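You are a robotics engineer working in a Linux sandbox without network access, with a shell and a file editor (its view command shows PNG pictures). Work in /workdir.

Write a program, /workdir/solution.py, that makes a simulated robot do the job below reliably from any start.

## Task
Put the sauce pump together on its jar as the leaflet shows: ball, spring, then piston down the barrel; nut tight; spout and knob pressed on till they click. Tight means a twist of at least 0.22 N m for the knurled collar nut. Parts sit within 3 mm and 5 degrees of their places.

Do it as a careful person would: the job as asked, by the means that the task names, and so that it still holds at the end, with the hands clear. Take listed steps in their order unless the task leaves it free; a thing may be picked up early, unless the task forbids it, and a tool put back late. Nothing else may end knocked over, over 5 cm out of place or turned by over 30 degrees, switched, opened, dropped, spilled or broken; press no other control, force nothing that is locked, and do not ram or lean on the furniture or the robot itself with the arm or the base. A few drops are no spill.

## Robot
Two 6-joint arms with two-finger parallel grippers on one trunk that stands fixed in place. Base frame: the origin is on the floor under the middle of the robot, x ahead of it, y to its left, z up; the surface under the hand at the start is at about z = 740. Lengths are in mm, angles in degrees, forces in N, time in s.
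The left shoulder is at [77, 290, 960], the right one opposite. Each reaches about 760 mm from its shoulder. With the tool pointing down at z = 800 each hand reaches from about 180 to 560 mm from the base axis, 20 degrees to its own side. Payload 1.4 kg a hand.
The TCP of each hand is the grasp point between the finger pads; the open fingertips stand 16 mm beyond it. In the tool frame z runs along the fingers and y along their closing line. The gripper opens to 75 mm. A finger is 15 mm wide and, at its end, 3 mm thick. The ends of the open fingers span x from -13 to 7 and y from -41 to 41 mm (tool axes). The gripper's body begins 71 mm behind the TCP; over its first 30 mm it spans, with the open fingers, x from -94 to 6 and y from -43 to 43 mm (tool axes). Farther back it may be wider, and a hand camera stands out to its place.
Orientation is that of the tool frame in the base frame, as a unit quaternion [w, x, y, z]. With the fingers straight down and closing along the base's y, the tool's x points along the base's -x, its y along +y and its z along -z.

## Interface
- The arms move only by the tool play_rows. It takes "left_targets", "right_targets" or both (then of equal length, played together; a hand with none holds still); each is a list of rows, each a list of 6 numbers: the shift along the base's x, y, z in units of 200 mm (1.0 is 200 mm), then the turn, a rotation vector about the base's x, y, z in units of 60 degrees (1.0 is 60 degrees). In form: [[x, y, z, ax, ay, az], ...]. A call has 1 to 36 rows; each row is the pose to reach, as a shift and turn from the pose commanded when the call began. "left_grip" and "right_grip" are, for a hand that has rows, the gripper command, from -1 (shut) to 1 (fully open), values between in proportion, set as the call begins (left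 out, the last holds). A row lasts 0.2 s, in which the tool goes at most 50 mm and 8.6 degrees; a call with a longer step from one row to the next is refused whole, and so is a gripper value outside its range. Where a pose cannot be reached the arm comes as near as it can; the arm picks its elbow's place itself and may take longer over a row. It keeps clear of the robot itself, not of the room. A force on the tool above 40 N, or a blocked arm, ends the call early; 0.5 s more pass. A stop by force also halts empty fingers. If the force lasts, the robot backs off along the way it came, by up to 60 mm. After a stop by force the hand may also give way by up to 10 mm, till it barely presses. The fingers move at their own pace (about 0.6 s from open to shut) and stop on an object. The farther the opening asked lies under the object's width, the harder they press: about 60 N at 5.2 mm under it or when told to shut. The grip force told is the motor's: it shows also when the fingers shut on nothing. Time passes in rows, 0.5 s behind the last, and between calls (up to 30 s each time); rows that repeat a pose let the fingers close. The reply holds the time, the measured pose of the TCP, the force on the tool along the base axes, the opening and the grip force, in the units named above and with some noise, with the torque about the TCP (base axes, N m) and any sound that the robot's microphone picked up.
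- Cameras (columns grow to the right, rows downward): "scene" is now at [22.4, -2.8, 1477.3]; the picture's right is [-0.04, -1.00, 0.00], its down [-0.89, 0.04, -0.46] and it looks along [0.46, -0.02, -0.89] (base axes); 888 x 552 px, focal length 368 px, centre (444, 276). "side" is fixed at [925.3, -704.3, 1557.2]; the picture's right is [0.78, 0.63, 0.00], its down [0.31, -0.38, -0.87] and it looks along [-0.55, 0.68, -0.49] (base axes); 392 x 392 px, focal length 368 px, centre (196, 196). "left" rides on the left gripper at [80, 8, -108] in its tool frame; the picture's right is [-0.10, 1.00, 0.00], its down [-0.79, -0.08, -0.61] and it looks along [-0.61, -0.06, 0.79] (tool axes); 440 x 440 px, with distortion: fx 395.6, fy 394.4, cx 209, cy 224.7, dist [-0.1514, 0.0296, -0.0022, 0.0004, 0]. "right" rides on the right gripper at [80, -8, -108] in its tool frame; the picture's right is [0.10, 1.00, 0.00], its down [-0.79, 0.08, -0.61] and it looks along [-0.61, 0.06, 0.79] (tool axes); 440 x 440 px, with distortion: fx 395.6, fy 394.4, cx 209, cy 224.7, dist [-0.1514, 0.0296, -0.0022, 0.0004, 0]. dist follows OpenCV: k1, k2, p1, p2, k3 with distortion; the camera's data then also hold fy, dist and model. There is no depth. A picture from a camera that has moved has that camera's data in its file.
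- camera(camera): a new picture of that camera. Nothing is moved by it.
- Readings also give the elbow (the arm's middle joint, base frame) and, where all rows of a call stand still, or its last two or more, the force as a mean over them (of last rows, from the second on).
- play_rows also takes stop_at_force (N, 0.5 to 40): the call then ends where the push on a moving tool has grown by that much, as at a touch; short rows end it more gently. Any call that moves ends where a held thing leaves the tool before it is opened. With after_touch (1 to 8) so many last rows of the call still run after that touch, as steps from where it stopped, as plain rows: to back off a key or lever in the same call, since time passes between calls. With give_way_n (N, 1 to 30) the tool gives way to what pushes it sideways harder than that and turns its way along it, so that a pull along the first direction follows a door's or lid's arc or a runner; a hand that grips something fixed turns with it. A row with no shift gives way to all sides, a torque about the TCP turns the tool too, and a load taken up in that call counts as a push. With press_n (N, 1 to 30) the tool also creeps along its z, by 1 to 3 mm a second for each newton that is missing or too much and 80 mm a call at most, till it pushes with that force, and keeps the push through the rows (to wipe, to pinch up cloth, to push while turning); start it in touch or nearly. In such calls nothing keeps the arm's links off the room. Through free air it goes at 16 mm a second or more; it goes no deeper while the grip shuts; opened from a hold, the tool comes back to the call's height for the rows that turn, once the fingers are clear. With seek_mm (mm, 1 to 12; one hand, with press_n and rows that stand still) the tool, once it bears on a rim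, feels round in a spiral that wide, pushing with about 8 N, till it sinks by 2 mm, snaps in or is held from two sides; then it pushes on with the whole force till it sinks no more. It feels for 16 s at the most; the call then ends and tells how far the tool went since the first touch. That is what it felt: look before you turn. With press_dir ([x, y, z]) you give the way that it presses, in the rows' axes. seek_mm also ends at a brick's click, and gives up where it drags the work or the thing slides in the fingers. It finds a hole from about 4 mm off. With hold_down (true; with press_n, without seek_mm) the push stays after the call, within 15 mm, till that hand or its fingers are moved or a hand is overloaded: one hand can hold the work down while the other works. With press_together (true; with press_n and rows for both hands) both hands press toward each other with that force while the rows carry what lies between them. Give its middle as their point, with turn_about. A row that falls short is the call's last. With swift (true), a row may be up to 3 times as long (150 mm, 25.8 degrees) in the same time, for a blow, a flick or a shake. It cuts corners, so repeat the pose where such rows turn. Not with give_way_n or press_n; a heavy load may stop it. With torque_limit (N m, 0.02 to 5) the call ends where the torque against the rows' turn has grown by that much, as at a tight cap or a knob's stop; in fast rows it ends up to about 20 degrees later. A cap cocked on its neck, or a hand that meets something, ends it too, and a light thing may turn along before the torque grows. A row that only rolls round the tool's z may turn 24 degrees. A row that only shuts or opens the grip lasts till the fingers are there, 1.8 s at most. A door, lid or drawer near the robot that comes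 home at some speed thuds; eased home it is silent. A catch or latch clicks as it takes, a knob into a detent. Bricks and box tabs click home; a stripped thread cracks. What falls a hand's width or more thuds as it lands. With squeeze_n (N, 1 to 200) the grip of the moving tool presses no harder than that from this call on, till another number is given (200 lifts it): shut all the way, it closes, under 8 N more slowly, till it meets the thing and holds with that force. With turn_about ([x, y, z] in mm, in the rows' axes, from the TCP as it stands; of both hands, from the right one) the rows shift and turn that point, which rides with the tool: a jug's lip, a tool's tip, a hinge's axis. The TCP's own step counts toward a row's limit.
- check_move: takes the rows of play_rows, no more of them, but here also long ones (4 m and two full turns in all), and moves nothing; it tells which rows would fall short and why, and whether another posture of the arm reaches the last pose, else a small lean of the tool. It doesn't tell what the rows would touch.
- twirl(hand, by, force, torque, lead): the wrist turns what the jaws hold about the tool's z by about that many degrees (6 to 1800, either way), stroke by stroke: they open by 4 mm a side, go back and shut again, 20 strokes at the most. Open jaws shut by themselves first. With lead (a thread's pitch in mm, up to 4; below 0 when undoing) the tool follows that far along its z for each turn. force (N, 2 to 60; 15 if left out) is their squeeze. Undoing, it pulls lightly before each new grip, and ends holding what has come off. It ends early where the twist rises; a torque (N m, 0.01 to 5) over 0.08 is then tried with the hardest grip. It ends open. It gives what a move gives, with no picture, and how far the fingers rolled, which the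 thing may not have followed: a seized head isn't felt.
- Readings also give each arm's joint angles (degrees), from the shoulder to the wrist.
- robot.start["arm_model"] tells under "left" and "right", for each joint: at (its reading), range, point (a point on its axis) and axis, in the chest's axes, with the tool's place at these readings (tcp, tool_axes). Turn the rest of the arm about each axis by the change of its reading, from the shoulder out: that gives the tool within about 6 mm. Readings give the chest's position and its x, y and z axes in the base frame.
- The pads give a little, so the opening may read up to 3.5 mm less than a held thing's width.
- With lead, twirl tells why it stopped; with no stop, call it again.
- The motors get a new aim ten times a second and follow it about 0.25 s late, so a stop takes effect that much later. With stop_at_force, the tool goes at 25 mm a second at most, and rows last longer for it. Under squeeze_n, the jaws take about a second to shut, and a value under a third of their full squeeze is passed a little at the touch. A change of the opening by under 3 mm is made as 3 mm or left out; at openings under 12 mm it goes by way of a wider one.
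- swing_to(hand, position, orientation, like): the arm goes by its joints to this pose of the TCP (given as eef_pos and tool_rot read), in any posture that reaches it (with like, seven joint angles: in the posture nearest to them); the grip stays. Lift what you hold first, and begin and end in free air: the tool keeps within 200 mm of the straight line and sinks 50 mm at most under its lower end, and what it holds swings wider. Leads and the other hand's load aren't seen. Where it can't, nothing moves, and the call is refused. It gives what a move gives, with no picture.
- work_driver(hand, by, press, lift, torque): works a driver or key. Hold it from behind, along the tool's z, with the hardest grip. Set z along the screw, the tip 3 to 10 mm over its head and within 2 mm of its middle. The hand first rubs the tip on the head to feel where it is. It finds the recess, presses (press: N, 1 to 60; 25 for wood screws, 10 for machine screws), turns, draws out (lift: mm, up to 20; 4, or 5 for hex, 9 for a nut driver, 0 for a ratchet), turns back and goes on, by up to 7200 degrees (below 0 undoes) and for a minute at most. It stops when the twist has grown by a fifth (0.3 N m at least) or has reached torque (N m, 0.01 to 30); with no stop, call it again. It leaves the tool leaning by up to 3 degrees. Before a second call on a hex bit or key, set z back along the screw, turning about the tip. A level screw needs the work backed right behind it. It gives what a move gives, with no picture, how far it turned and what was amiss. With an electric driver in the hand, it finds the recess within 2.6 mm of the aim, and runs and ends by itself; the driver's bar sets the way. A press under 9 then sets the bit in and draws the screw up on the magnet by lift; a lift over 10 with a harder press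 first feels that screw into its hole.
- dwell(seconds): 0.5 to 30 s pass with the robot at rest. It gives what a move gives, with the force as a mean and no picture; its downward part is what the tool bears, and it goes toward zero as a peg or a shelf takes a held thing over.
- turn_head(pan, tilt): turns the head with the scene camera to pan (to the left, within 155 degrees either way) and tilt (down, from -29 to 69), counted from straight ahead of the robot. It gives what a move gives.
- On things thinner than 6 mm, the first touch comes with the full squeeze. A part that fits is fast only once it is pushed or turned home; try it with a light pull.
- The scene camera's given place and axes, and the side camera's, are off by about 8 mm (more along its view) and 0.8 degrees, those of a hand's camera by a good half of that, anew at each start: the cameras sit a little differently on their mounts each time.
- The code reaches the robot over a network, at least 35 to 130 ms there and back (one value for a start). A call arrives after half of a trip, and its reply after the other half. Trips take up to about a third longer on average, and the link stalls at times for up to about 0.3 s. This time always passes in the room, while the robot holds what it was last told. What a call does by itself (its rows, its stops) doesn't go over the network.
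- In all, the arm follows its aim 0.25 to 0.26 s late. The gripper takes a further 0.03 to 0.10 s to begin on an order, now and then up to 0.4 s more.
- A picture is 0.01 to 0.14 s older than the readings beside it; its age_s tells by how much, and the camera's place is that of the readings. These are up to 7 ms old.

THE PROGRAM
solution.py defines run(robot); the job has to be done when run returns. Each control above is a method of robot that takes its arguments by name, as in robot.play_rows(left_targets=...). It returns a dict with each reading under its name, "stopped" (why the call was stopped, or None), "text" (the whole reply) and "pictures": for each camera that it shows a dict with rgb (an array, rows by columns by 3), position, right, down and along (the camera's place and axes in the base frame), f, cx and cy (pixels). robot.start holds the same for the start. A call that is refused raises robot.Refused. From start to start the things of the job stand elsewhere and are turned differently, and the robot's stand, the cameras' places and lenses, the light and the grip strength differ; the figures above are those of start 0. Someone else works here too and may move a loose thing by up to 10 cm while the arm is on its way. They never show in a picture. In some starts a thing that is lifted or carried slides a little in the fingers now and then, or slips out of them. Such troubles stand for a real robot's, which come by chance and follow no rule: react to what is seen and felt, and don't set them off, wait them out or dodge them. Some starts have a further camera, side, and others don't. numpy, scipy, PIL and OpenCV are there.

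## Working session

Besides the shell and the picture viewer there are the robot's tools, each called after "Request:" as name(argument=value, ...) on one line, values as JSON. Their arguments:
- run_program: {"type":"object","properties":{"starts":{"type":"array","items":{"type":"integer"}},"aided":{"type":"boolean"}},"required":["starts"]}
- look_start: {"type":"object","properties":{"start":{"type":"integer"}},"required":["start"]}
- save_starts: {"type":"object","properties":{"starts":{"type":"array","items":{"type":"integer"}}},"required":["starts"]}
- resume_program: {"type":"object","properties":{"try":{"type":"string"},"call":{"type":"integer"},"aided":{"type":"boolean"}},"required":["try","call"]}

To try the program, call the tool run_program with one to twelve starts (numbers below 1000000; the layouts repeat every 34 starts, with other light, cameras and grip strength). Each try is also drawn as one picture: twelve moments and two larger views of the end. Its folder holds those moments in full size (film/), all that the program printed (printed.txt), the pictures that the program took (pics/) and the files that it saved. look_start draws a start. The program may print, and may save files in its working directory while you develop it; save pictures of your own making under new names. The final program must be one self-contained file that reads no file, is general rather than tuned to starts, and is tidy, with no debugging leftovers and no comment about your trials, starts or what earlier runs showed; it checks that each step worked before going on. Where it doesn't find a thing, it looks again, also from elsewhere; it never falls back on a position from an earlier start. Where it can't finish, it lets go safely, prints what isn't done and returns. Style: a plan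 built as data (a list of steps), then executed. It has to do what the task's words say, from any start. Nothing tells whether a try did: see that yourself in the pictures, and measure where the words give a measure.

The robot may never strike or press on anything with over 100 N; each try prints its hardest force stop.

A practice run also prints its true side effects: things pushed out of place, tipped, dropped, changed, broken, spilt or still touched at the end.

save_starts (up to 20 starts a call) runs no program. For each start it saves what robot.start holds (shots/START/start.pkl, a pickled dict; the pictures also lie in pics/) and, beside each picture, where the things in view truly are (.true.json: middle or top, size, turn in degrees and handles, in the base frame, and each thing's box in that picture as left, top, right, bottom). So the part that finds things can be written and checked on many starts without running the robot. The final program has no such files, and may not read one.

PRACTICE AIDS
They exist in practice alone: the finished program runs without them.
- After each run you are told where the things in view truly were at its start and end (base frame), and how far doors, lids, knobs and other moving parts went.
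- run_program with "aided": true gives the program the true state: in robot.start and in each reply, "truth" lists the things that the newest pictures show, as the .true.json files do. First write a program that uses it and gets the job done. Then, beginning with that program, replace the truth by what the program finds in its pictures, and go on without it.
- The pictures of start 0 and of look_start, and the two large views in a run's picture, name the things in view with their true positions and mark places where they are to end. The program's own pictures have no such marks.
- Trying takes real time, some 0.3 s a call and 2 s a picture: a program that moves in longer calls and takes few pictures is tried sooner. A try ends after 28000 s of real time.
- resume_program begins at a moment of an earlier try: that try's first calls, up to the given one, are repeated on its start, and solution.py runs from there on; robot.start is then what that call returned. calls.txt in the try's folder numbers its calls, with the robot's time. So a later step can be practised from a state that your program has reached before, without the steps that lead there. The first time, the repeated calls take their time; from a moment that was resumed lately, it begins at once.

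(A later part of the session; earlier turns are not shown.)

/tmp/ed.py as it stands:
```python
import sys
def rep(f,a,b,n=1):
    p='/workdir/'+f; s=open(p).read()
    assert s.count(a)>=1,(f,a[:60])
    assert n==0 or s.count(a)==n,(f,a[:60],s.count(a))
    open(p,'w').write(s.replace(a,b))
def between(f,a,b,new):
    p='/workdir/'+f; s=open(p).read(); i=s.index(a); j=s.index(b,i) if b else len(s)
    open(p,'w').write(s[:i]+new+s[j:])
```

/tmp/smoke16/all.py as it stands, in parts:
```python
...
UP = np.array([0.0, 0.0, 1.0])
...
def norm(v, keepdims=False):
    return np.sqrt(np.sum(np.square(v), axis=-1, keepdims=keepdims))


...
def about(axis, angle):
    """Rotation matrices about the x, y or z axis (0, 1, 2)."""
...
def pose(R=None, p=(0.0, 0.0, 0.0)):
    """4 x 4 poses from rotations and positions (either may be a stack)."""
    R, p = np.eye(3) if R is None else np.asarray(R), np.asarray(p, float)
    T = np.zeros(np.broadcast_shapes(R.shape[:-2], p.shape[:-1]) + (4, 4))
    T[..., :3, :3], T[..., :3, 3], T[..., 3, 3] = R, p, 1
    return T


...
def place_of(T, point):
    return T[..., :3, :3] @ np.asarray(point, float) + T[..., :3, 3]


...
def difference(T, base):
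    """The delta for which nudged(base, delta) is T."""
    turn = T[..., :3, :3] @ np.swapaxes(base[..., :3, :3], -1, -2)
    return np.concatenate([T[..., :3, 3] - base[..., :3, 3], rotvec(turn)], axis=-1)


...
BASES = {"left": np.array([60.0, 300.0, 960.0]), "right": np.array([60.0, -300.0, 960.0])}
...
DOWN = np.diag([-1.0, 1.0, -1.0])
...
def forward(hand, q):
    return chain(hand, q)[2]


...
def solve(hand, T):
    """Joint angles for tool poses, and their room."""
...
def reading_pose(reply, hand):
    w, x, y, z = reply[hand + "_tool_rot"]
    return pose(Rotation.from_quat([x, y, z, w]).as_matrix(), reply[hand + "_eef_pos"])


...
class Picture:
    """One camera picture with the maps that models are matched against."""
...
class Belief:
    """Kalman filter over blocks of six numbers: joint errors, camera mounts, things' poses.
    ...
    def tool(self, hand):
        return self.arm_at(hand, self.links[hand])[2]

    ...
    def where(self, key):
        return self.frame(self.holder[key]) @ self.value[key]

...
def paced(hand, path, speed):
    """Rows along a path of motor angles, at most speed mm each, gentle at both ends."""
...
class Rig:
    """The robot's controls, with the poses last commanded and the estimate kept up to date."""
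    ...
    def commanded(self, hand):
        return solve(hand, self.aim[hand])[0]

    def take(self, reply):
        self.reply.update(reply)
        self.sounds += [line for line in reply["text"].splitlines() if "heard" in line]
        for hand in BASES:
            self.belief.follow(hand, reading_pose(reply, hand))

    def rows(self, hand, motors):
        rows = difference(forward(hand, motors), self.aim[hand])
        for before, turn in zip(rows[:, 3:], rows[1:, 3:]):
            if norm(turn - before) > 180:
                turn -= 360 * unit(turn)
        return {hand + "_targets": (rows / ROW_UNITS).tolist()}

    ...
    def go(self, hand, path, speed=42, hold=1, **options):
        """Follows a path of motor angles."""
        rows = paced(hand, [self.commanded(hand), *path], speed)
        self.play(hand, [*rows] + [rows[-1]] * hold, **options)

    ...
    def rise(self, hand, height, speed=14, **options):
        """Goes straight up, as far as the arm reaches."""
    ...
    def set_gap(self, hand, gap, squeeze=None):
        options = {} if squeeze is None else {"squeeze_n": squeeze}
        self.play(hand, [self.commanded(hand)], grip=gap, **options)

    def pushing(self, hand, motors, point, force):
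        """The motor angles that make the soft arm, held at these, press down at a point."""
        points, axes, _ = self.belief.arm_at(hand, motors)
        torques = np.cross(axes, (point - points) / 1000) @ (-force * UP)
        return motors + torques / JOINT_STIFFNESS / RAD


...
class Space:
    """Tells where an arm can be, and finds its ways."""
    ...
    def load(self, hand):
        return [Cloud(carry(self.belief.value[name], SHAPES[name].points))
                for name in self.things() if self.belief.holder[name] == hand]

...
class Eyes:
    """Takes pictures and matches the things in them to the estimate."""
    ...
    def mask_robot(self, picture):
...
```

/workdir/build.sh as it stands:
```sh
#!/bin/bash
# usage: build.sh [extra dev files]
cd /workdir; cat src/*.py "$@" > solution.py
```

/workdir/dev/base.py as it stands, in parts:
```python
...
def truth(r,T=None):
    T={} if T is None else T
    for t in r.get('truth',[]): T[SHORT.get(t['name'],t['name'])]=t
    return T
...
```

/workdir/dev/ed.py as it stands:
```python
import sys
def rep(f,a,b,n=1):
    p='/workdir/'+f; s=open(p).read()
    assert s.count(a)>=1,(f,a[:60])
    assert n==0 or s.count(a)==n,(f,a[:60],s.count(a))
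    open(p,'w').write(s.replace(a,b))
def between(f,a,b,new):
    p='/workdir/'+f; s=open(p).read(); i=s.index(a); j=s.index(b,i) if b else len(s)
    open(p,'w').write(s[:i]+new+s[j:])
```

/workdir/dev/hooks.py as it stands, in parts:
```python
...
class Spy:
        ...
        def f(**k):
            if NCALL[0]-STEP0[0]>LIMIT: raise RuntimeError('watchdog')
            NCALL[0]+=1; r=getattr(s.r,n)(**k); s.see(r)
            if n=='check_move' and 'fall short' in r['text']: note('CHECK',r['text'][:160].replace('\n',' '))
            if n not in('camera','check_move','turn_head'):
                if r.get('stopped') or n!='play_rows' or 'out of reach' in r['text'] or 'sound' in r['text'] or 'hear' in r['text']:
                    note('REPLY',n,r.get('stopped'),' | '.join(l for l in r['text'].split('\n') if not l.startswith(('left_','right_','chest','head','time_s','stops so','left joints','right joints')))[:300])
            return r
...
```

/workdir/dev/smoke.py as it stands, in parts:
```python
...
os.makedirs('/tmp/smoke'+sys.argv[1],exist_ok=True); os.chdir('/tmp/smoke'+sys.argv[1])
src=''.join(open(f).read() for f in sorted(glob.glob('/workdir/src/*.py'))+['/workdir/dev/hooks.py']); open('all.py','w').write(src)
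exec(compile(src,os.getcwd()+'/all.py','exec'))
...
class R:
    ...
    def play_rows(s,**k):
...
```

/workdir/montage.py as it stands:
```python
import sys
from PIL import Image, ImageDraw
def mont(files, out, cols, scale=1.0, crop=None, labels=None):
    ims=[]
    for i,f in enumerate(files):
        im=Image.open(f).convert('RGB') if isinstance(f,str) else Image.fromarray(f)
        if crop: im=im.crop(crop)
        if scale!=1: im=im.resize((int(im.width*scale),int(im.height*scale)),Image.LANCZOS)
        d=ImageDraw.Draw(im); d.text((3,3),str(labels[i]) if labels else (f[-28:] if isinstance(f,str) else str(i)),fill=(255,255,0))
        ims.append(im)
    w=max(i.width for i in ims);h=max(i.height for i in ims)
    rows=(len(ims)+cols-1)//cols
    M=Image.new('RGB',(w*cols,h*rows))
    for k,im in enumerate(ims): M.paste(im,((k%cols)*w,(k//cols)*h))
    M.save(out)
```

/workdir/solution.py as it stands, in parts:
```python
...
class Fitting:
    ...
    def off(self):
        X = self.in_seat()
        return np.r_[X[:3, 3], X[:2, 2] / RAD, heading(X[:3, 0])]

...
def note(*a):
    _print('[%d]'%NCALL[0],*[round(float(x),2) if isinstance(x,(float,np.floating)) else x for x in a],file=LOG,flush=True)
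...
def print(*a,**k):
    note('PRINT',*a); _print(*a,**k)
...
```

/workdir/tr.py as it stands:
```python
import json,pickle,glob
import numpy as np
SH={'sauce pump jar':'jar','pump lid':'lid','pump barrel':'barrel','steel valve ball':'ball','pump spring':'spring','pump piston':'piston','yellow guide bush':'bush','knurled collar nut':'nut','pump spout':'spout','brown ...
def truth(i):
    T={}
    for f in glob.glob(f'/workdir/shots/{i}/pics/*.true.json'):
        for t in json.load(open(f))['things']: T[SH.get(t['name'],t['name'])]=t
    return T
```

```bash
cd /workdir && cat > final.py <<'EOF'
import glob,re,subprocess,ast
s=''.join(open(f).read() for f in sorted(glob.glob('/workdir/src/*.py')))
s=re.sub(r'(?m)^ *note\(.*\n','',s)
s=re.sub(r'(?ms)^    def off\(self\):.*?\n\n','',s)
s=re.sub(r'\n{4,}','\n\n\n',s).rstrip()+'\n'
ast.parse(s); assert 'note(' not in s and '.off()' not in s
open('/workdir/solution.py','w').write(s)
print(len(s.splitlines()),'lines; longest',max(map(len,s.splitlines())))
EOF
python3 final.py; cp solution.py v/fallback_final.py; ls runs | tail -12; cat dev/stats.py; ls runs/026_start124 | head -30; ls runs/026_start124/pics | head; cat dev/smoke.py
```

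```text
2831 lines; longest 119
025_start11
025_start2
025_start33
025_start7
026_start107
026_start115
026_start118
026_start120
026_start124
026_start128
026_start132
026_start134
import sys,re,glob,numpy as np,collections
S=collections.defaultdict(list); H=collections.defaultdict(list)
for d in sum([glob.glob(f'/workdir/runs/{a}*/log.txt') for a in sys.argv[1:]],[]):
    hand=part=None; L=open(d).read().split('\n'); last=None
    for i,l in enumerate(L):
        w=l.split()
        if len(w)>3 and w[1]=='==' : part,hand=w[2:4]
        if 'in hand' in l: last=l[l.index('hand')+5:]
        if ' entry ' in l and last: H[part].append(re.sub(r' +',' ',last[:last.index(']')+1])); last=None
        if len(w)>4 and w[1]=='pic':
            for n,m,s in re.findall(r'(\S+) (\d\.\d+)/(\d+)',l):
                kind=('own' if w[3]==hand else 'other') if ' load ' in L[i-1] and n.lstrip('!')==part else 'scene' if w[3]=='scene' else 'free'
                S[n.lstrip('!'),kind].append((float(m),int(s),n[0]=='!'))
for n in sorted({k[0] for k in S}):
    print(n.ljust(8),' | '.join('%s n%d m%.2f s%.1f/%d rej%d'%(k,len(v),np.mean(v[:,0]),np.mean(v[:,1]),np.percentile(v[:,1],90),v[:,2].sum()) for k in('own','other','free','scene') if (n,k) in S for v in [np.array(S[n,k])]))
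if len(sys.argv)<3:
  for n,v in H.items(): print(n,*v[:4])
calls.txt
cp01_50.pkl
cp02_82.pkl
cp03_155.pkl
cp04_196.pkl
cp05_236.pkl
cp06_282.pkl
cp07_317.pkl
cp08_359.pkl
cp09_431.pkl
cp10_471.pkl
film
film.png
log.txt
o001_scene.jpg
o002_left.jpg
o003_left.jpg
o004_right.jpg
o005_right.jpg
o006_right.jpg
o007_right.jpg
o008_right.jpg
o009_right.jpg
o010_right.jpg
o011_left.jpg
o012_left.jpg
o013_left.jpg
o014_scene.jpg
o015_left.jpg
o016_left.jpg
000_left.json
000_left.png
000_right.json
000_right.png
000_scene.json
000_scene.png
000_side.json
000_side.png
007_scene.json
007_scene.png
# kinematic stand-in for the robot: catches crashes and planning failures.  usage: smoke.py START [checkpoint]
import sys,os,pickle,json,glob,numpy as np,time
sys.path.insert(0,'/workdir')
from scipy.spatial.transform import Rotation as Ro
from tr import truth
os.makedirs('/tmp/smoke'+sys.argv[1],exist_ok=True); os.chdir('/tmp/smoke'+sys.argv[1])
src=''.join(open(f).read() for f in sorted(glob.glob('/workdir/src/*.py'))+['/workdir/dev/hooks.py']); open('all.py','w').write(src)
exec(compile(src,os.getcwd()+'/all.py','exec'))
lib=open('/workdir/dev/lib.py').read(); exec(lib[lib.index('def tpose'):lib.index('def overlay')]); exec(open('/workdir/dev/world.py').read())
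i=int(sys.argv[1]); JOB=[None]
class R:
    class Refused(Exception): pass
    def __init__(s):
        s.start=pickle.load(open(f'/workdir/shots/{i%34}/start.pkl','rb')); s.r={k:v for k,v in s.start.items() if k!='pictures'}
        s.T={h:reading_pose(s.start,h) for h in('left','right')}
        s.m={h:inverse(s.T[h])@camera_pose(s.start['pictures'][h]) for h in s.T}; s.n=0; s.sq=0
    def rep(s,text=''):
        for h,T in s.T.items():
            q=Ro.from_matrix(T[:3,:3]).as_quat(); s.r[h+'_eef_pos']=T[:3,3].tolist(); s.r[h+'_tool_rot']=[q[3],*q[:3]]
        s.r['time_s']=s.n*.2
        return {**s.r,'stopped':None,'text':text,'pictures':{}}
    def play_rows(s,**k):
        f=sys._getframe(); names=[]; grasp=None
        while f: names.append(f.f_code.co_name); grasp=grasp or f.f_locals.get('grasp') or getattr(f.f_locals.get('self'),'grasp',None); f=f.f_back
        for h in s.T:
            if h+'_targets' in k:
                rows=np.array(k[h+'_targets'])*np.r_[[200]*3,[60]*3]; assert 1<=len(rows)<=36
                Ts=np.array([s.T[h]]+[nudged(s.T[h],r) for r in rows]); d=difference(Ts[1:],Ts[:-1])
                assert norm(d[:,:3]).max()<50 and norm(d[:,3:]).max()<8.6,d
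                if solve(h,Ts[1:])[1].min()<-2.5: note('CHECK ROOM',solve(h,Ts[1:])[1].min(),names[2:8])
                s.T[h]=Ts[-1]; s.n+=len(rows)+2.5
                if h+'_grip' in k:
                    g=(k[h+'_grip']+1)*37.5; s.r[h+'_finger_gap']=g or grasp.hold.width-1; s.r[h+'_finger_force']=0 if g else 15; s.sq+=(g==0 and 'screw_tight' in names)
                s.r[h+'_moment']=[0,0,.6*(s.sq>3)]
        return s.rep('heard: snap' if 'press_till_click' in names else '')
    def check_move(s,**k): return {'text':'every row is in reach'}
    def camera(s,camera):
        d=dict(s.start['pictures'][camera]); d['rgb']=d['rgb'][:24,:24]
        if camera in s.T:
            C=s.T[camera]@s.m[camera]; d.update(position=C[:3,3],right=C[:3,0],down=C[:3,1],along=C[:3,2])
        return {'pictures':{camera:d},'text':''}
    def __getattr__(s,n): return lambda **k: s.rep()
Eyes.shoot=lambda s,c: setattr(s,'picture',type('P',(),{'camera':c})) or s.picture
Eyes.track=lambda s,p,names,*a: {n:Fit(None,None,.9,.9,1,1,True) for n in names}
Scout.check=lambda s,p,n: (s.found_from.pop(n),s.eyes.sure.add(n))
def survey(s):
    b=s.belief
    if sys.argv[2:]:
        S=pickle.load(open(sys.argv[2],'rb'))[2]['belief']; keep=(b.motors,b.links,b.nominal_mount); b.__dict__.update(S); b.motors,b.links,b.nominal_mount=keep
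        [s.lay_flat(n) for n in LYING if abs(tilt_of(b.where(n))-90)<20]
    else:
        T=truth(i%34); fill(b,T); b.put('scene',pose(p=[20,0,1477]),np.eye(6))
    s.eyes.sure.update(s.space.things()); s.label=1
    for h in BASES: s.space.park(h)
Scout.survey=survey
PITCH=9.
r=R(); t=time.time(); run(r); LOG.flush()
os.system("grep -E '==|CHECK|END' log.txt | cut -d' ' -f2- | tr '\\n' ';'; echo")
```

```bash
cd /workdir && grep -n -A60 "STEP 9" runs/026_start124/log.txt | cut -c1-230 | head -130
```

```text
355:[431] #### STEP 9 press the spout on, over the label t 870.6 real 1694
356-[432] pic 106 scene jar 0.79/4 lid 0.88/1 board 0.94/1 ring 0.91/2 spout 0.84/0 knob 0.80/0 tee 0.85/1 peg 0.89/1 leaflet 0.94/0
357-[432] == spout right 2.14 lean 42.0 w 26 to piston
358-[436] pic 107 right spout 0.79/7
359-[438] pic 108 right spout 0.74/4
360-[441] at grasp spout [-0.   0.3 -0.1 -0.   0.1  0. ]
361-[442] gap 24.5 51.0
362-[444] load right 0.72 0.71
363-[444] pic 109 right spout 0.72/4
364-[444] in hand [-0.6  0.1  0.7  0.9 -0.6  0.4] 24.5
365-[452] pic 110 right board 0.91/1 piston 0.86/1 peg 0.87/3
366-[452] load right 0.68 0.67
367-[452] pic 110 right spout 0.68/1
368-[453] pic 111 left jar 0.86/2 lid 0.87/7 board 0.90/1 nut 0.81/2 ring 0.91/0 bush 0.81/2 piston 0.81/3
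369-[453] load left 0.82 0.83
370-[453] pic 111 left !spout 0.82/30
371-[453] in hand [-0.4  0.   0.9  1.  -0.6  0.5] 24.5
372-[453] miss [ 1.4 -2.7 22.4 -0.7  0.9 -0.9]
373-[459] pic 112 right board 0.91/0 nut 0.90/1 bush 0.86/3 piston 0.85/2 peg 0.87/1
374-[459] load right 0.69 0.69
375-[459] pic 112 right spout 0.69/1
376-[460] pic 113 left jar 0.87/3 lid 0.86/3 board 0.89/1 nut 0.79/2 ring 0.91/0 bush 0.80/1 piston 0.82/2
377-[460] load left 0.79 0.72
378-[460] pic 113 left !spout 0.79/30
379-[460] in hand [-0.4 -0.1  0.9  1.2 -0.5  0.6] 24.5
380-[460] miss [ 0.2 -0.3 -0.7 -0.3  0.3 -0.4]
381-[461] entry [-0.9  0.6  9.3 -0.1  1.  -0.2] [-1.7 -1.5 -1.2] drop 0.0
382-[462] down [-0.5  0.   0.6  0.2 -0.2 -0.2] [1.7 1.4 2.4]
383-[463] press 6 [ 1.2 -1.2 -1.3 -0.3  0.1 -0. ] [-0.2  0.3  6.8]
384-[464] press 10 [ 1.8 -1.2 -2.7 -0.5  0.3 -0.1] [-1.  -0.6  9.3]
385-[465] press 14 [ 2.3 -2.6 -4.5 -0.6  0.6 -0.2] [ 0.8  0.7 14.6]
386-[466] REPLY play_rows None heard: snap
387-[466] press 18 [ 3.9 -3.5 -6.3 -1.1  0.9 -0.3] [-0.8 -0.8 15.6]
388-[467] pressed [ 0.6 -1.2 -0.8 -0.1  0.2 -0. ] [-1.5 -1.6 -0.8]
389-[470] pic 114 right board 0.90/2 bush 0.87/2 spout 0.78/1 piston 0.84/2 peg 0.87/1
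390-[471] pic 115 left jar 0.87/1 lid 0.86/4 board 0.90/1 nut 0.79/1 ring 0.91/0 bush 0.82/1 spout 0.82/21 piston 0.73/1
391-[471] seated spout [ 0.3  0.1 -0.7 -1.1 -0.1 -1.2]
392-[471] TRUTH spout [484.0, 1.0, 971.0] [951.0, 991.0] yaw 15.0 tilt 0 belief [486.    2.8 972.3] 952.7 14.83 0.87
393-[471] #### STEP 10 press the knob on t 944.1 real 1828
394-[472] pic 116 scene jar 0.90/7 lid 0.90/2 board 0.94/1 nut 0.89/0 ring 0.91/1 bush 0.84/1 spout 0.87/1 tee 0.88/1 peg 0.89/1 leaflet 0.93/0
395-[472] == knob right 3.06 lean 42.0 w 35.8 to spout
396-[477] pic 117 right knob 0.82/1
397-[479] pic 118 right knob 0.78/0
398-[481] at grasp knob [-0.6 -0.4  0.   0.1 -0.1 -0. ]
399-[482] gap 34.7 50.7
400-[484] load right 0.83 0.83
401-[484] pic 119 right knob 0.83/0
402-[484] in hand [ 0.   0.   0.2  0.1  0.1 -0. ] 34.7
403-[492] pic 120 right board 0.86/1 spout 0.77/3 leaflet 0.92/2
404-[492] load right 0.83 0.83
405-[492] pic 120 right knob 0.83/0
406-[493] pic 121 left board 0.82/1 nut 0.84/3 bush 0.79/2 spout 0.72/8 piston 0.82/1
407-[493] load left 0.83 0.83
408-[493] pic 121 left knob 0.83/2
409-[493] in hand [ 0.2  0.  -0.   0.   0.3 -0. ] 34.7
410-[493] miss [-3.8  0.8 23.6 -0.4  0.5 -0.5]
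411-[497] pic 122 right board 0.85/0 spout 0.75/1 piston 0.84/1 leaflet 0.90/2
412-[497] load right 0.83 0.83
413-[497] pic 122 right knob 0.83/1
414-[498] pic 123 left board 0.82/1 nut 0.84/1 bush 0.79/1 !spout 0.79/29 piston 0.68/0
415-[498] load left 0.84 0.85
```

```bash
cd /workdir && sed -n 416,450p runs/026_start124/log.txt | cut -c1-330; grep -h -E "press [0-9]+|== (knob|spout)|snap" runs/025_*/log.txt runs/026_*/log.txt | cut -c1-110 | awk '/==/{printf "\n%s %s %s: ",$3,$4,$7} /press /{printf "%s ",$3} /snap/{printf "SNAP "}'
```

```text
[498] pic 123 left knob 0.84/2
[498] in hand [ 0.2  0.  -0.   0.1  0.3 -0.1] 34.7
[498] miss [ 0.6  0.  -0.2 -0.1 -0.  -0.1]
[499] entry [  0.3   0.2   2.1  -0.4   0.7 155.9] [-2.3 -0.8  0.1] drop 0.0
[500] down [ -0.9   2.2   0.8   0.2  -0.4 155.9] [1.9 2.7 2.5]
[501] press 6 [ -0.2  -1.1  -1.4   0.1   0.2 156. ] [0.3 0.7 6.3]
[502] press 10 [  0.4  -1.7  -2.6  -0.1   0.5 155.9] [-1.4 -0.5  9.1]
[503] press 14 [  0.6  -3.4  -4.3  -0.2   1.1 156. ] [-0.1  0.6 13.6]
[504] REPLY play_rows stopped in row 7 (right hand): the arm was blocked; the commanded pose is now the measured one heard: snap | stopped in row 7 (right hand): the arm was blocked; the commanded pose is now the measured one
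[504] PRINT press the knob on: the right arm was stopped: stopped in row 7 (right hand): the arm was blocked; the commanded pose is now the measured one
[509] pic 124 scene jar 0.68/10 !lid 0.42/23 board 0.93/1 !nut 0.35/4 ring 0.90/1 bush 0.60/13 knob 0.80/6 tee 0.89/1 peg 0.89/0
[516] pic 125 right board 0.82/0 !nut 0.85/91 !bush 0.39/37 !spout 0.47/10 piston 0.77/1 leaflet 0.77/14
[516] load right 0.78 0.79
[516] pic 125 right !knob 0.78/87
[517] pic 126 left !nut 0.44/46 !bush 0.40/38 !spout 0.32/19 !piston 0.39/5
[517] load left 0.83 0.83
[517] pic 126 left !knob 0.83/73
[517] in hand [ 0.4 -0.  -0.2  0.1  0.2 -0. ] 34.7
[518] pic 127 scene jar 0.81/19 !lid 0.86/49 board 0.93/1 !nut 0.86/33 ring 0.92/1 bush 0.66/14 spout 0.75/11 knob 0.82/8 tee 0.89/0 peg 0.86/1
[518] miss [-11.1  -4.5  -2.6  -4.6   5.6   0.4]
[524] pic 128 right board 0.85/1 !nut 0.81/84 !bush 0.37/42 !spout 0.44/27 piston 0.66/2 leaflet 0.85/2
[524] load right 0.8 0.8
[524] pic 128 right knob 0.80/3
[525] pic 129 left !nut 0.41/12 !bush 0.23/25 !spout 0.43/12 piston 0.60/6
[525] load left 0.85 0.85
[525] pic 129 left knob 0.85/2
[525] in hand [-0.3  0.   0.7  0.1 -1.5 -0. ] 34.7
[526] pic 130 scene jar 0.76/15 lid 0.85/25 board 0.94/1 !nut 0.86/38 ring 0.91/1 bush 0.59/15 !spout 0.77/31 tee 0.89/0 peg 0.87/1
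[526] miss [-0.1  1.2 -5.5 -0.5  0.3  0. ]
[532] pic 131 right board 0.82/0 !nut 0.80/66 !bush 0.55/61 !spout 0.44/32 piston 0.69/26 leaflet 0.86/3
[532] load right 0.8 0.81
[532] pic 131 right knob 0.80/0
[533] pic 132 left !nut 0.21/12 !bush 0.36/51 !spout 0.39/31 !piston 0.51/23
[533] load left 0.85 0.86
[533] pic 132 left knob 0.85/3

spout right 20.0: 6 10 14 SNAP 18 
knob right 20.0: 6 10 14 SNAP 18 
spout right 28.0: 6 10 14 SNAP 18 
knob left 10.0: 6 10 14 SNAP 18 
spout right 28.0: 6 10 14 SNAP 18 
knob right 28.0: 6 10 14 18 SNAP 23 
spout right 35.0: 6 10 14 SNAP 18 
knob right 35.0: 6 10 14 18 SNAP 23 
spout right 20.0: 6 10 14 SNAP 18 
knob left 20.0: 6 10 14 18 SNAP 23 
spout right 0.0: 
spout left 28.0: 6 10 14 SNAP 18 
knob right 35.0: 6 10 14 SNAP 18 
spout right 28.0: 6 10 14 SNAP 18 
knob right 20.0: 6 10 14 SNAP 18 
spout right 42.0: 6 10 14 SNAP 18 
knob right 42.0: 6 10 14 6 10 14 
spout right 28.0: 6 10 14 SNAP 18 
knob left 35.0: 6 10 14 18 SNAP 23 
spout right 20.0: 
spout left 28.0: 6 10 14 SNAP 18 
knob left 35.0: 6 10 14 SNAP 18 
```

```bash
cd /workdir && sed -n 495,506p runs/026_start124/calls.txt | cut -c1-400; tail -5 runs/026_start124/printed.txt; ls runs/026_start124 | grep -v '^o[0-9]'
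```

```text
495 989.6 s play_rows
496 992.3 s play_rows
497 992.4 s camera
498 993.3 s camera
499 996.2 s play_rows
500 997.8 s play_rows
501 1000.1 s play_rows
502 1002.1 s play_rows
503 1004.1 s play_rows
504 1006.6 s play_rows
505 1007.4 s play_rows
506 1009.1 s play_rows
press the knob on: the right arm was stopped: stopped in row 7 (right hand): the arm was blocked; the commanded pose is now the measured one
press the knob on: the right arm was stopped: stopped in row 7 (right hand): the arm was blocked; the commanded pose is now the measured one
CRASH
calls.txt
cp01_50.pkl
cp02_82.pkl
cp03_155.pkl
cp04_196.pkl
cp05_236.pkl
cp06_282.pkl
cp07_317.pkl
cp08_359.pkl
cp09_431.pkl
cp10_471.pkl
film
film.png
log.txt
pics
printed.txt
rec.pkl
solution.py
```

```bash
cd /workdir && cat > dev/recs.py <<'EOF'
# helpers for rec.pkl
import os,json,re
def records(d):
    R=[]
    with open(d+'/rec.pkl','rb') as f:
        while True:
            try: R.append(pickle.load(f))
            except EOFError: return R
def belief_of(r):
    b=Belief.__new__(Belief)
    for k in('keys','value','holder','links','motors'): setattr(b,k,pickle.loads(pickle.dumps(r[k])))
    b.P=r['P'].astype(float); b.P=(b.P+b.P.T)/2+1e-9*np.eye(len(b.P)); return b
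def raw_pics(d):
    return [f for f in sorted(glob.glob(d+'/pics/*.png'),key=lambda f:int(os.path.basename(f).split('_')[0])) if not os.path.basename(f).startswith('000')]
def picture_of(f,r):
    D=json.load(open(f[:-4]+'.json')); D['rgb']=cv2.imread(f)[...,::-1]
    return Picture(r['camera'],D,r['gain'])
class FakeRig:
    def __init__(s,b,gaps): s.belief=b; s.gaps=gaps
    def gap(s,h): return s.gaps[h]
def eyes_of(r,f):
    b=belief_of(r); rig=FakeRig(b,r['gaps']); sp=Space(rig); e=Eyes(rig,sp); e.sure=set(r['sure']); pic=picture_of(f,r); e.mask_robot(pic); e.picture=pic
    return e,pic
EOF
cat > /tmp/t.py <<'EOF'
exec(open('/workdir/dev/lib.py').read()); exec(open('/workdir/dev/recs.py').read())
for d in sorted(glob.glob('runs/026_*')):
    L=open(d+'/log.txt').read().split('\n'); R={r['n']:r for r in records(d)}; n=0
    print(d,len(R),len(raw_pics(d)),set(os.path.basename(f).split('_')[1][:-4]==R[i+1]['camera'] for i,f in enumerate(raw_pics(d)) if i+1 in R))
    for i,l in enumerate(L):
        w=l.split()
        if len(w)>2 and w[1]=='pic': n=int(w[2])
        if len(w)>2 and w[1]=='==': part,hand=w[2:4]
        if 'heard: snap' in l:
            F=float(re.findall(r'press (\d+) ',L[i-1])[0]); F={14:18,18:23}.get(F,F)
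            b=belief_of(R[n]); rig=Rig.__new__(Rig); rig.belief=b
            q=b.motors[hand]; p=b.where(part)[:3,3]+12*UP; q2=rig.pushing(hand,q,p,F); D=difference(forward(hand,q2),forward(hand,q))
            print('  ',part,F,q2-q,'pos %.1f rot %.1f'%(norm(D[:3]),norm(D[3:])),'BLOCK' if 'blocked' in l else '')
EOF
python3 /tmp/t.py
```

```text
runs/026_start107 44 44 {True}
runs/026_start115 130 130 {True}
   spout 18 [ 0.03  5.53  3.57  3.65  1.27 -0.01] pos 63.8 rot 12.8 
   knob 23 [-0.1   6.02  4.91  6.55  0.13  0.04] pos 75.9 rot 17.5 
runs/026_start118 151 151 {True}
   spout 18 [-0.03  5.9   4.08  7.37  1.16  0.02] pos 83.1 rot 17.4 
   knob 18 [ 0.07  6.44  4.57 11.16  0.58  0.08] pos 104.6 rot 22.2 
runs/026_start120 147 147 {True}
   spout 18 [ 0.01  5.12  3.82  4.82  3.2  -0.  ] pos 61.9 rot 14.1 
   knob 18 [ 0.01  5.12  3.74  4.64 -0.17  0.05] pos 57.5 rot 13.5 
runs/026_start124 167 167 {True}
   spout 18 [ 0.08  6.7   4.61 11.44 -4.35 -0.04] pos 113.2 rot 23.2 
   knob 18 [ 0.08  6.73  4.96 13.98  1.1  -0.09] pos 126.2 rot 25.7 BLOCK
runs/026_start128 122 122 {True}
   spout 18 [ 0.07  6.29  3.9   6.95 -0.36 -0.05] pos 85.1 rot 17.1 
   knob 23 [-0.06  4.22  6.02 15.35 -1.06  0.06] pos 107.9 rot 25.6 
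runs/026_start132 190 190 {True}
   spout 18 [-0.05  5.51  3.84  5.15  1.21  0.17] pos 70.2 rot 14.6 
   knob 18 [-0.05  5.5   4.8  12.43 -0.45 -0.04] pos 105.5 rot 22.7 
runs/026_start134 107 107 {True}
```

```bash
cd /workdir && cat > /tmp/t.py <<'EOF'
exec(open('/workdir/dev/lib.py').read())
T=truth(0)
for n,t in T.items(): print(n,t['centre'],t['yaw'])
for i in range(34):
    t=truth(i)['jar']; print(i,t['centre'][:2],int(min(norm((np.array(t['centre'])-b)[:2]) for b in BASES.values())),end=' | ')
EOF
python3 /tmp/t.py; cat dev/world.py
```

```text
jar [465.0, -15.0, 810.0] -85.0
lid [518.0, 331.0, 766.0] 149.0
barrel [362.0, 383.0, 805.0] 107.0
ball [308.0, 215.0, 772.0] -90.0
spring [249.0, 255.0, 782.0] 58.0
piston [512.0, 127.0, 793.0] 74.0
bush [426.0, -142.0, 762.0] 41.0
nut [269.0, -189.0, 765.0] -61.0
spout [440.0, -269.0, 779.0] -70.0
knob [257.0, -352.0, 760.0] -46.0
board [389.0, 55.0, 759.0] -90.0
0 [465.0, -15.0] 495 | 1 [494.0, 118.0] 470 | 2 [298.0, 121.0] 297 | 3 [432.0, 63.0] 441 | 4 [465.0, 185.0] 421 | 5 [389.0, -39.0] 419 | 6 [441.0, -7.0] 480 | 7 [335.0, 143.0] 316 | 8 [430.0, 118.0] 412 | 9 [385.0, 69.0] 398 | 10 [437.0, 51.0] 451 | 11 [356.0, 7.0] 416 | 12 [405.0, -50.0] 426 | 13 [357.0, 45.0] 391 | 14 [461.0, -50.0] 472 | 15 [430.0, 116.0] 413 | 16 [450.0, 18.0] 481 | 17 [397.0, 14.0] 442 | 18 [403.0, -87.0] 403 | 19 [401.0, -82.0] 404 | 20 [342.0, 60.0] 370 | 21 [326.0, 228.0] 275 | 22 [473.0, 42.0] 486 | 23 [338.0, 47.0] 375 | 24 [515.0, -68.0] 510 | 25 [466.0, 106.0] 449 | 26 [305.0, 153.0] 285 | 27 [425.0, 34.0] 451 | 28 [383.0, 98.0] 380 | 29 [386.0, 19.0] 430 | 30 [450.0, 83.0] 446 | 31 [356.0, -47.0] 389 | 32 [476.0, 50.0] 485 | 33 [352.0, 85.0] 362 | # offline world from truth (upright things only unless tilted poses are given)
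class FakeRobot:
    class Refused(Exception): pass
    def __init__(s,i): s.start=pickle.load(open(f'/workdir/shots/{i}/start.pkl','rb'))
    def check_move(s,**k): return {'text':'every row is in reach'}
def fill(b,T,noise=0):
    b.place('board',tpose('board',T['board']),spread_of(1,.05,.01,.5))
    B=b.where('board')
    for n,X in FIXTURES.items(): b.put(n,X,spread_of(.2,.1,.05,.2),'board')
    for n in T:
        if n in KEPT: b.put(n,KEPT[n][1],spread_of(.3,.3,1,2),KEPT[n][0])
        elif n in SHAPES and n!='board': b.place(n,tpose(n,T[n]),spread_of(2,.1,.05,2) if n!='leaflet' else spread_of(8,1,1,2))
```

```bash
cd /workdir && cat > dev/p8.py <<'EOF'

def run(robot):
    rig=Rig(robot); b=rig.belief; h='right'; sp=Space(rig)
    def raw(motors,**k):
        r=robot.play_rows(**rig.rows(h,np.array(motors)),**k); rig.take(r)
        rig.aim[h]=reading_pose(r,h) if r['stopped'] else forward(h,motors[-1])
        return r
    R=about(2,18.)@about(1,-22.)@DOWN
    rig.set_gap(h,0,200)
    rig.go(h,[solve(h,pose(R,[520,-150,950]))[0]]); rig.go(h,[solve(h,pose(R,[520,-150,800]))[0]])
    r=raw(paced(h,[rig.commanded(h),solve(h,pose(R,[520,-150,735]))[0]],4),stop_at_force=6)
    print('touch',r['stopped'],r[h+'_eef_pos'])
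    rest=solve(h,reading_pose(r,h))[0]; p=place_of(b.tool(h),[5,0,16])
    q=lambda F: rig.pushing(h,rest,p,F)
    off=lambda F: norm(difference(forward(h,q(F)),forward(h,rest))[:3])
    c=off(25)/25; print('mm/N',c)
    def tell(tag,r): print(tag,(r['stopped'] or '')[:52],np.round(r[h+'_ft_force'],1),np.round(r[h+'_eef_pos'],1))
    def path(*mm,speed=20): return list(paced(h,[rig.commanded(h)]+[q(m/c) for m in mm],speed))
    for mm in (90,105,112,117,122,127,135,145):
        P=path(mm); r=raw(P+[P[-1]]*4); tell('step %d rows %d+4'%(mm,len(P)),r)
        if r['stopped']: break
    raw(path(0))
    raw(path(100)); P=path(150,speed=15); r=raw(P+[P[-1]]*8); tell('ramp150 rows %d+8'%len(P),r)
    raw(path(0))
    raw(path(100)); r=raw([q(m/c) for m in (125,150,150,150,125,100)]); tell('pulse',r)
    raw(path(0))
    raw(path(100)); r=raw([q(m/c) for m in (120,140,150)]); tell('up only',r)
    r=robot.dwell(seconds=0.5); tell('dwell',r); rig.take(r)
    raw(path(0))
    r=raw(path(100)); tell('pre',r)
    r=raw([rig.commanded(h)]*10,press_n=30,press_dir=[0,0,-1]); tell('press_n',r); print(r['text'][-300:])
    r=robot.dwell(seconds=0.5); tell('dwell',r); rig.take(r)
    r=raw([rig.commanded(h)]*2); tell('still',r)
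    raw(path(0))
    rig.rise(h,100)
EOF
./build.sh dev/p8.py
```

```text
(no output)
```

Request:
run_program(starts=[0])

```text
start 0: the program crashed; ended at 35 s after 18 calls; force stops 1, the hardest at 40 N; side effects: none; picture: runs/027_start0/film.png
truly, at the start (base frame, mm): sauce pump jar middle [465.0, -15.0, 810.0], turned -85.0 degrees; pump lid middle [518.0, 331.0, 766.0], turned 149.0 degrees; pump barrel middle [362.0, 383.0, 805.0], turned 107.0 degrees; steel valve ball middle [308.0, 215.0, 772.0], turned -90.0 degrees; pump spring middle [249.0, 255.0, 782.0], turned 58.0 degrees; pump piston middle [512.0, 127.0, 793.0], turned 74.0 degrees; yellow guide bush middle [426.0, -142.0, 762.0], turned 41.0 degrees; knurled collar nut middle [269.0, -189.0, 765.0], turned -61.0 degrees; pump spout middle [440.0, -269.0, 779.0], turned -70.0 degrees; brown pump knob middle [257.0, -352.0, 760.0], turned -46.0 degrees; green pump board middle [389.0, 55.0, 759.0], turned -90.0 degrees
truly, at the end (base frame, mm): sauce pump jar middle [465.0, -15.0, 810.0], turned -85.0 degrees; pump lid middle [518.0, 331.0, 766.0], turned 149.0 degrees; pump barrel middle [362.0, 383.0, 805.0], turned 107.0 degrees; steel valve ball middle [308.0, 215.0, 772.0], turned -90.0 degrees; pump spring middle [249.0, 255.0, 782.0], turned 58.0 degrees; pump piston middle [512.0, 127.0, 793.0], turned 74.0 degrees; yellow guide bush middle [426.0, -142.0, 762.0], turned 41.0 degrees; knurled collar nut middle [269.0, -189.0, 765.0], turned -61.0 degrees; pump spout middle [440.0, -269.0, 779.0], turned -70.0 degrees; brown pump knob middle [257.0, -352.0, 760.0], turned -46.0 degrees; green pump board middle [389.0, 55.0, 759.0], turned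 -90.0 degrees
touch stopped in row 5 (right hand): the force on the tool changed by as much as was asked; the commanded pose now lies on the row's line, as far along as the tool got [521.3, -150.4, 794.2]
mm/N 4.982426414344574
step 90 rows 7+4  [-0.1  0.1  9.4] [ 494.8 -158.6  767.2]
step 105 rows 3+4  [ 0.6  1.1 12.6] [ 493.9 -158.4  766.1]
step 112 rows 1+4  [ 2.   1.5 14.7] [ 493.7 -158.4  765.8]
step 117 rows 1+4  [ 2.8  0.9 15.6] [ 493.6 -158.6  765.6]
step 122 rows 1+4  [ 1.5 -0.4 15.4] [ 493.4 -158.2  765.4]
step 127 rows 1+4  [ 1.5  0.2 16.6] [ 493.1 -158.1  765.1]
step 135 rows 1+4  [ 3.5  0.7 19. ] [ 492.4 -158.9  764.3]
step 145 rows 1+4  [ 2.4  0.4 19.8] [ 491.5 -159.4  763.2]
ramp150 rows 5+8  [ 2.9  1.9 21.1] [ 490.2 -158.6  762.7]
Traceback (most recent call last):
  File "solution.py", line 2879, in run
    raw(path(100)); r=raw([q(m/c) for m in (125,150,150,150,125,100)]); tell('pulse',r)
                      ~~~^^^^^^^^^^^^^^^^^^^^^^^^^^^^^^^^^^^^^^^^^^^^^
  File "solution.py", line 2859, in raw
    r=robot.play_rows(**rig.rows(h,np.array(motors)),**k); rig.take(r)
Refused: row 1 steps farther than a row can; nothing moved
```

```bash
cd /workdir && python3 - <<'EOF'
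exec(open('/workdir/dev/ed.py').read())
rep('dev/p8.py',"[520,-150,735]))[0]],4),stop_at_force=6)","[520,-150,758]))[0]],4))")
rep('dev/p8.py',"raw(path(0))","raw(path(5))",0)
EOF
./build.sh dev/p8.py
```

```text
(no output)
```

Request:
run_program(starts=[0], aided=true)

```text
start 0: the program ran to its end; ended at 59 s after 29 calls; force stops 0; side effects: none; picture: runs/028_start0/film.png
truly, at the start (base frame, mm): sauce pump jar middle [465.0, -15.0, 810.0], turned -85.0 degrees; pump lid middle [518.0, 331.0, 766.0], turned 149.0 degrees; pump barrel middle [362.0, 383.0, 805.0], turned 107.0 degrees; steel valve ball middle [308.0, 215.0, 772.0], turned -90.0 degrees; pump spring middle [249.0, 255.0, 782.0], turned 58.0 degrees; pump piston middle [512.0, 127.0, 793.0], turned 74.0 degrees; yellow guide bush middle [426.0, -142.0, 762.0], turned 41.0 degrees; knurled collar nut middle [269.0, -189.0, 765.0], turned -61.0 degrees; pump spout middle [440.0, -269.0, 779.0], turned -70.0 degrees; brown pump knob middle [257.0, -352.0, 760.0], turned -46.0 degrees; green pump board middle [389.0, 55.0, 759.0], turned -90.0 degrees
truly, at the end (base frame, mm): sauce pump jar middle [465.0, -15.0, 810.0], turned -85.0 degrees; pump lid middle [518.0, 331.0, 766.0], turned 149.0 degrees; pump barrel middle [362.0, 383.0, 805.0], turned 107.0 degrees; steel valve ball middle [308.0, 215.0, 772.0], turned -90.0 degrees; pump spring middle [249.0, 255.0, 782.0], turned 58.0 degrees; pump piston middle [512.0, 127.0, 793.0], turned 74.0 degrees; yellow guide bush middle [426.0, -142.0, 762.0], turned 41.0 degrees; knurled collar nut middle [269.0, -189.0, 765.0], turned -61.0 degrees; pump spout middle [440.0, -269.0, 779.0], turned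 -70.0 degrees; brown pump knob middle [257.0, -352.0, 760.0], turned -46.0 degrees; green pump board middle [389.0, 55.0, 759.0], turned -90.0 degrees
touch None [521.5, -150.0, 770.1]
mm/N 5.072839190978049
step 90 rows 6+4  [ 3.3  1.4 16.2] [ 518.9 -151.6  766.5]
step 105 rows 3+4  [-0.4  0.3 19.5] [ 517.5 -150.7  765.3]
step 112 rows 1+4  [-1.4  0.1 19.8] [ 517.3 -150.7  764.9]
step 117 rows 1+4  [ 1.4 -0.3 20.8] [ 515.9 -151.8  763.6]
step 122 rows 1+4  [ 1.2  0.8 21.9] [ 515.4 -151.8  763.1]
step 127 rows 1+4  [ 2.9  0.8 22.8] [ 515.  -150.9  762.8]
step 135 rows 1+4  [ 1.2  0.1 23.4] [ 514.9 -151.2  762.4]
step 145 rows 1+4  [ 1.9 -0.8 26. ] [ 514.8 -151.5  761.6]
ramp150 rows 5+8  [ 1.7  0.8 25.8] [ 514.2 -152.   760.3]
pulse  [ 1.3  0.6 18.2] [ 518.  -152.4  765.7]
up only  [ 0.7 -0.5 26.2] [ 512.4 -151.5  759.9]
dwell  [ 1.9  1.5 26.5] [ 512.6 -152.   760.2]
pre  [ 1.2  0.3 19.2] [ 516.9 -151.2  765.7]
press_n  [-4.5 -1.7 27.9] [ 517.  -150.7  761.5]
_joint angles: [18.1, 49.5, 0.0, 85.1, 24.7, 90.0, -0.1]
right_elbow: [270.0, -230.9, 1131.0]
right joints allow a turn about the tool's z of: [120.0, -120.0]
chest position: [-0.5, 0.0, 960.1]
chest axes: [[1.0, 0.0, 0.0006], [0.0, 1.0, -0.0001], [-0.0006, 0.0001, 1.0]]
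head pan, tilt: [-2.4, 62.6]
dwell  [-5.  -2.5 28. ] [ 517.1 -151.1  761.5]
still  [-4.8 -1.1 28.5] [ 517.1 -151.1  761.5]
```

```bash
cd /workdir && python3 - <<'EOF'
exec(open('/workdir/dev/ed.py').read())
rep('dev/p8.py',"about(1,-22.)","about(1,-36.)")
rep('dev/p8.py',"[520,-150,","[600,-125,",0)
rep('dev/p8.py',"758]","750]")
rep('dev/p8.py',"np.round(r[h+'_eef_pos'],1))\n    def path","np.round(r[h+'_eef_pos'],1),np.round(norm(difference(LAST[0],reading_pose(r,h)).reshape(2,3)),1))\n    def path")
rep('dev/p8.py',"        r=robot.play_rows(**rig","        LAST[0]=forward(h,motors[-1]); r=robot.play_rows(**rig")
rep('dev/p8.py',"\ndef run","LAST=[0]\ndef run")
rep('dev/p8.py',"(90,105,112,117,122,127,135,145)","(90,105,112,117,122,127,132,137,142,150,160)")
rep('dev/p8.py',"path(150,speed=15)","path(175,speed=15)")
rep('dev/p8.py',"(125,150,150,150,125,100)","(125,150,175,175,175,150,125,100)")
rep('dev/p8.py',"(120,140,150)","(125,150,175)")
rep('dev/p8.py',"raw(path(100)); r=raw([q","raw(path(100,speed=10)); r=raw([q",0)
EOF
./build.sh dev/p8.py
```

```text
(no output)
```

Request:
run_program(starts=[0], aided=true)

```text
start 0: the program ran to its end; ended at 54 s after 26 calls; force stops 0; side effects: none; picture: runs/029_start0/film.png
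truly, at the start (base frame, mm): sauce pump jar middle [465.0, -15.0, 810.0], turned -85.0 degrees; pump lid middle [518.0, 331.0, 766.0], turned 149.0 degrees; pump barrel middle [362.0, 383.0, 805.0], turned 107.0 degrees; steel valve ball middle [308.0, 215.0, 772.0], turned -90.0 degrees; pump spring middle [249.0, 255.0, 782.0], turned 58.0 degrees; pump piston middle [512.0, 127.0, 793.0], turned 74.0 degrees; yellow guide bush middle [426.0, -142.0, 762.0], turned 41.0 degrees; knurled collar nut middle [269.0, -189.0, 765.0], turned -61.0 degrees; pump spout middle [440.0, -269.0, 779.0], turned -70.0 degrees; brown pump knob middle [257.0, -352.0, 760.0], turned -46.0 degrees; green pump board middle [389.0, 55.0, 759.0], turned -90.0 degrees
truly, at the end (base frame, mm): sauce pump jar middle [465.0, -15.0, 810.0], turned -85.0 degrees; pump lid middle [518.0, 331.0, 766.0], turned 149.0 degrees; pump barrel middle [362.0, 383.0, 805.0], turned 107.0 degrees; steel valve ball middle [308.0, 215.0, 772.0], turned -90.0 degrees; pump spring middle [249.0, 255.0, 782.0], turned 58.0 degrees; pump piston middle [512.0, 127.0, 793.0], turned 74.0 degrees; yellow guide bush middle [426.0, -142.0, 762.0], turned 41.0 degrees; knurled collar nut middle [269.0, -189.0, 765.0], turned -61.0 degrees; pump spout middle [440.0, -269.0, 779.0], turned -70.0 degrees; brown pump knob middle [257.0, -352.0, 760.0], turned -46.0 degrees; green pump board middle [389.0, 55.0, 759.0], turned -90.0 degrees
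touch None [601.7, -125.5, 762.6]
mm/N 7.744483650265054
step 90 rows 6+4  [-0.2  0.  10. ] [ 598.8 -127.   759.2] [88.7 14.2]
step 105 rows 3+4  [-0.3  0.3 12.9] [ 598.1 -126.8  758. ] [102.5  16.3]
step 112 rows 1+4  [-0.4  0.4 13.3] [ 597.8 -126.5  757.6] [109.   17.5]
step 117 rows 1+4  [ 1.7  0.7 14.2] [ 598.1 -127.1  757.5] [114.   18.4]
step 122 rows 1+4 stopped in row 5 (right hand): the arm was blocked ( [-1.8 -0.9  1.2] [ 604.5 -125.3  765.2] [129.  21.]
ramp150 rows 7+8 stopped in row 15 (right hand): the arm was blocked  [-4.  -2.   3.6] [ 602.3 -126.   762.9] [176.8  28.5]
pulse  [-0.6 -0.4 16.2] [ 598.9 -126.1  757.5] [97.8 15.1]
up only stopped in row 3 (right hand): the arm was blocked ( [-3.8 -2.1  3. ] [ 602.3 -126.   762.8] [176.7  28.4]
dwell  [-5.7 -1.9  2.7] [ 602.2 -125.7  763.1] [176.9  28.3]
pre  [ 0.1 -0.3 16.2] [ 599.1 -125.4  757.4] [98.  14.9]
press_n  [-8.9 -3.8 28.7] [ 600.7 -124.6  754.8] [97.6 14. ]
18.1, 59.2, 0.0, 72.0, 14.8, 90.3, -0.2]
right_elbow: [294.9, -222.9, 1095.1]
right joints allow a turn about the tool's z of: [120.0, -120.0]
chest position: [-0.4, 0.0, 960.1]
chest axes: [[1.0, 0.0, 0.0008], [0.0, 1.0, -0.0001], [-0.0008, 0.0001, 1.0]]
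head pan, tilt: [-2.4, 62.6]
stops so far: 3
dwell  [-8.4 -2.6 27.3] [ 601.  -125.2  754.7] [97.6 14. ]
still  [-9.  -3.4 28. ] [ 601.  -125.2  754.7] [97.6 14. ]
```

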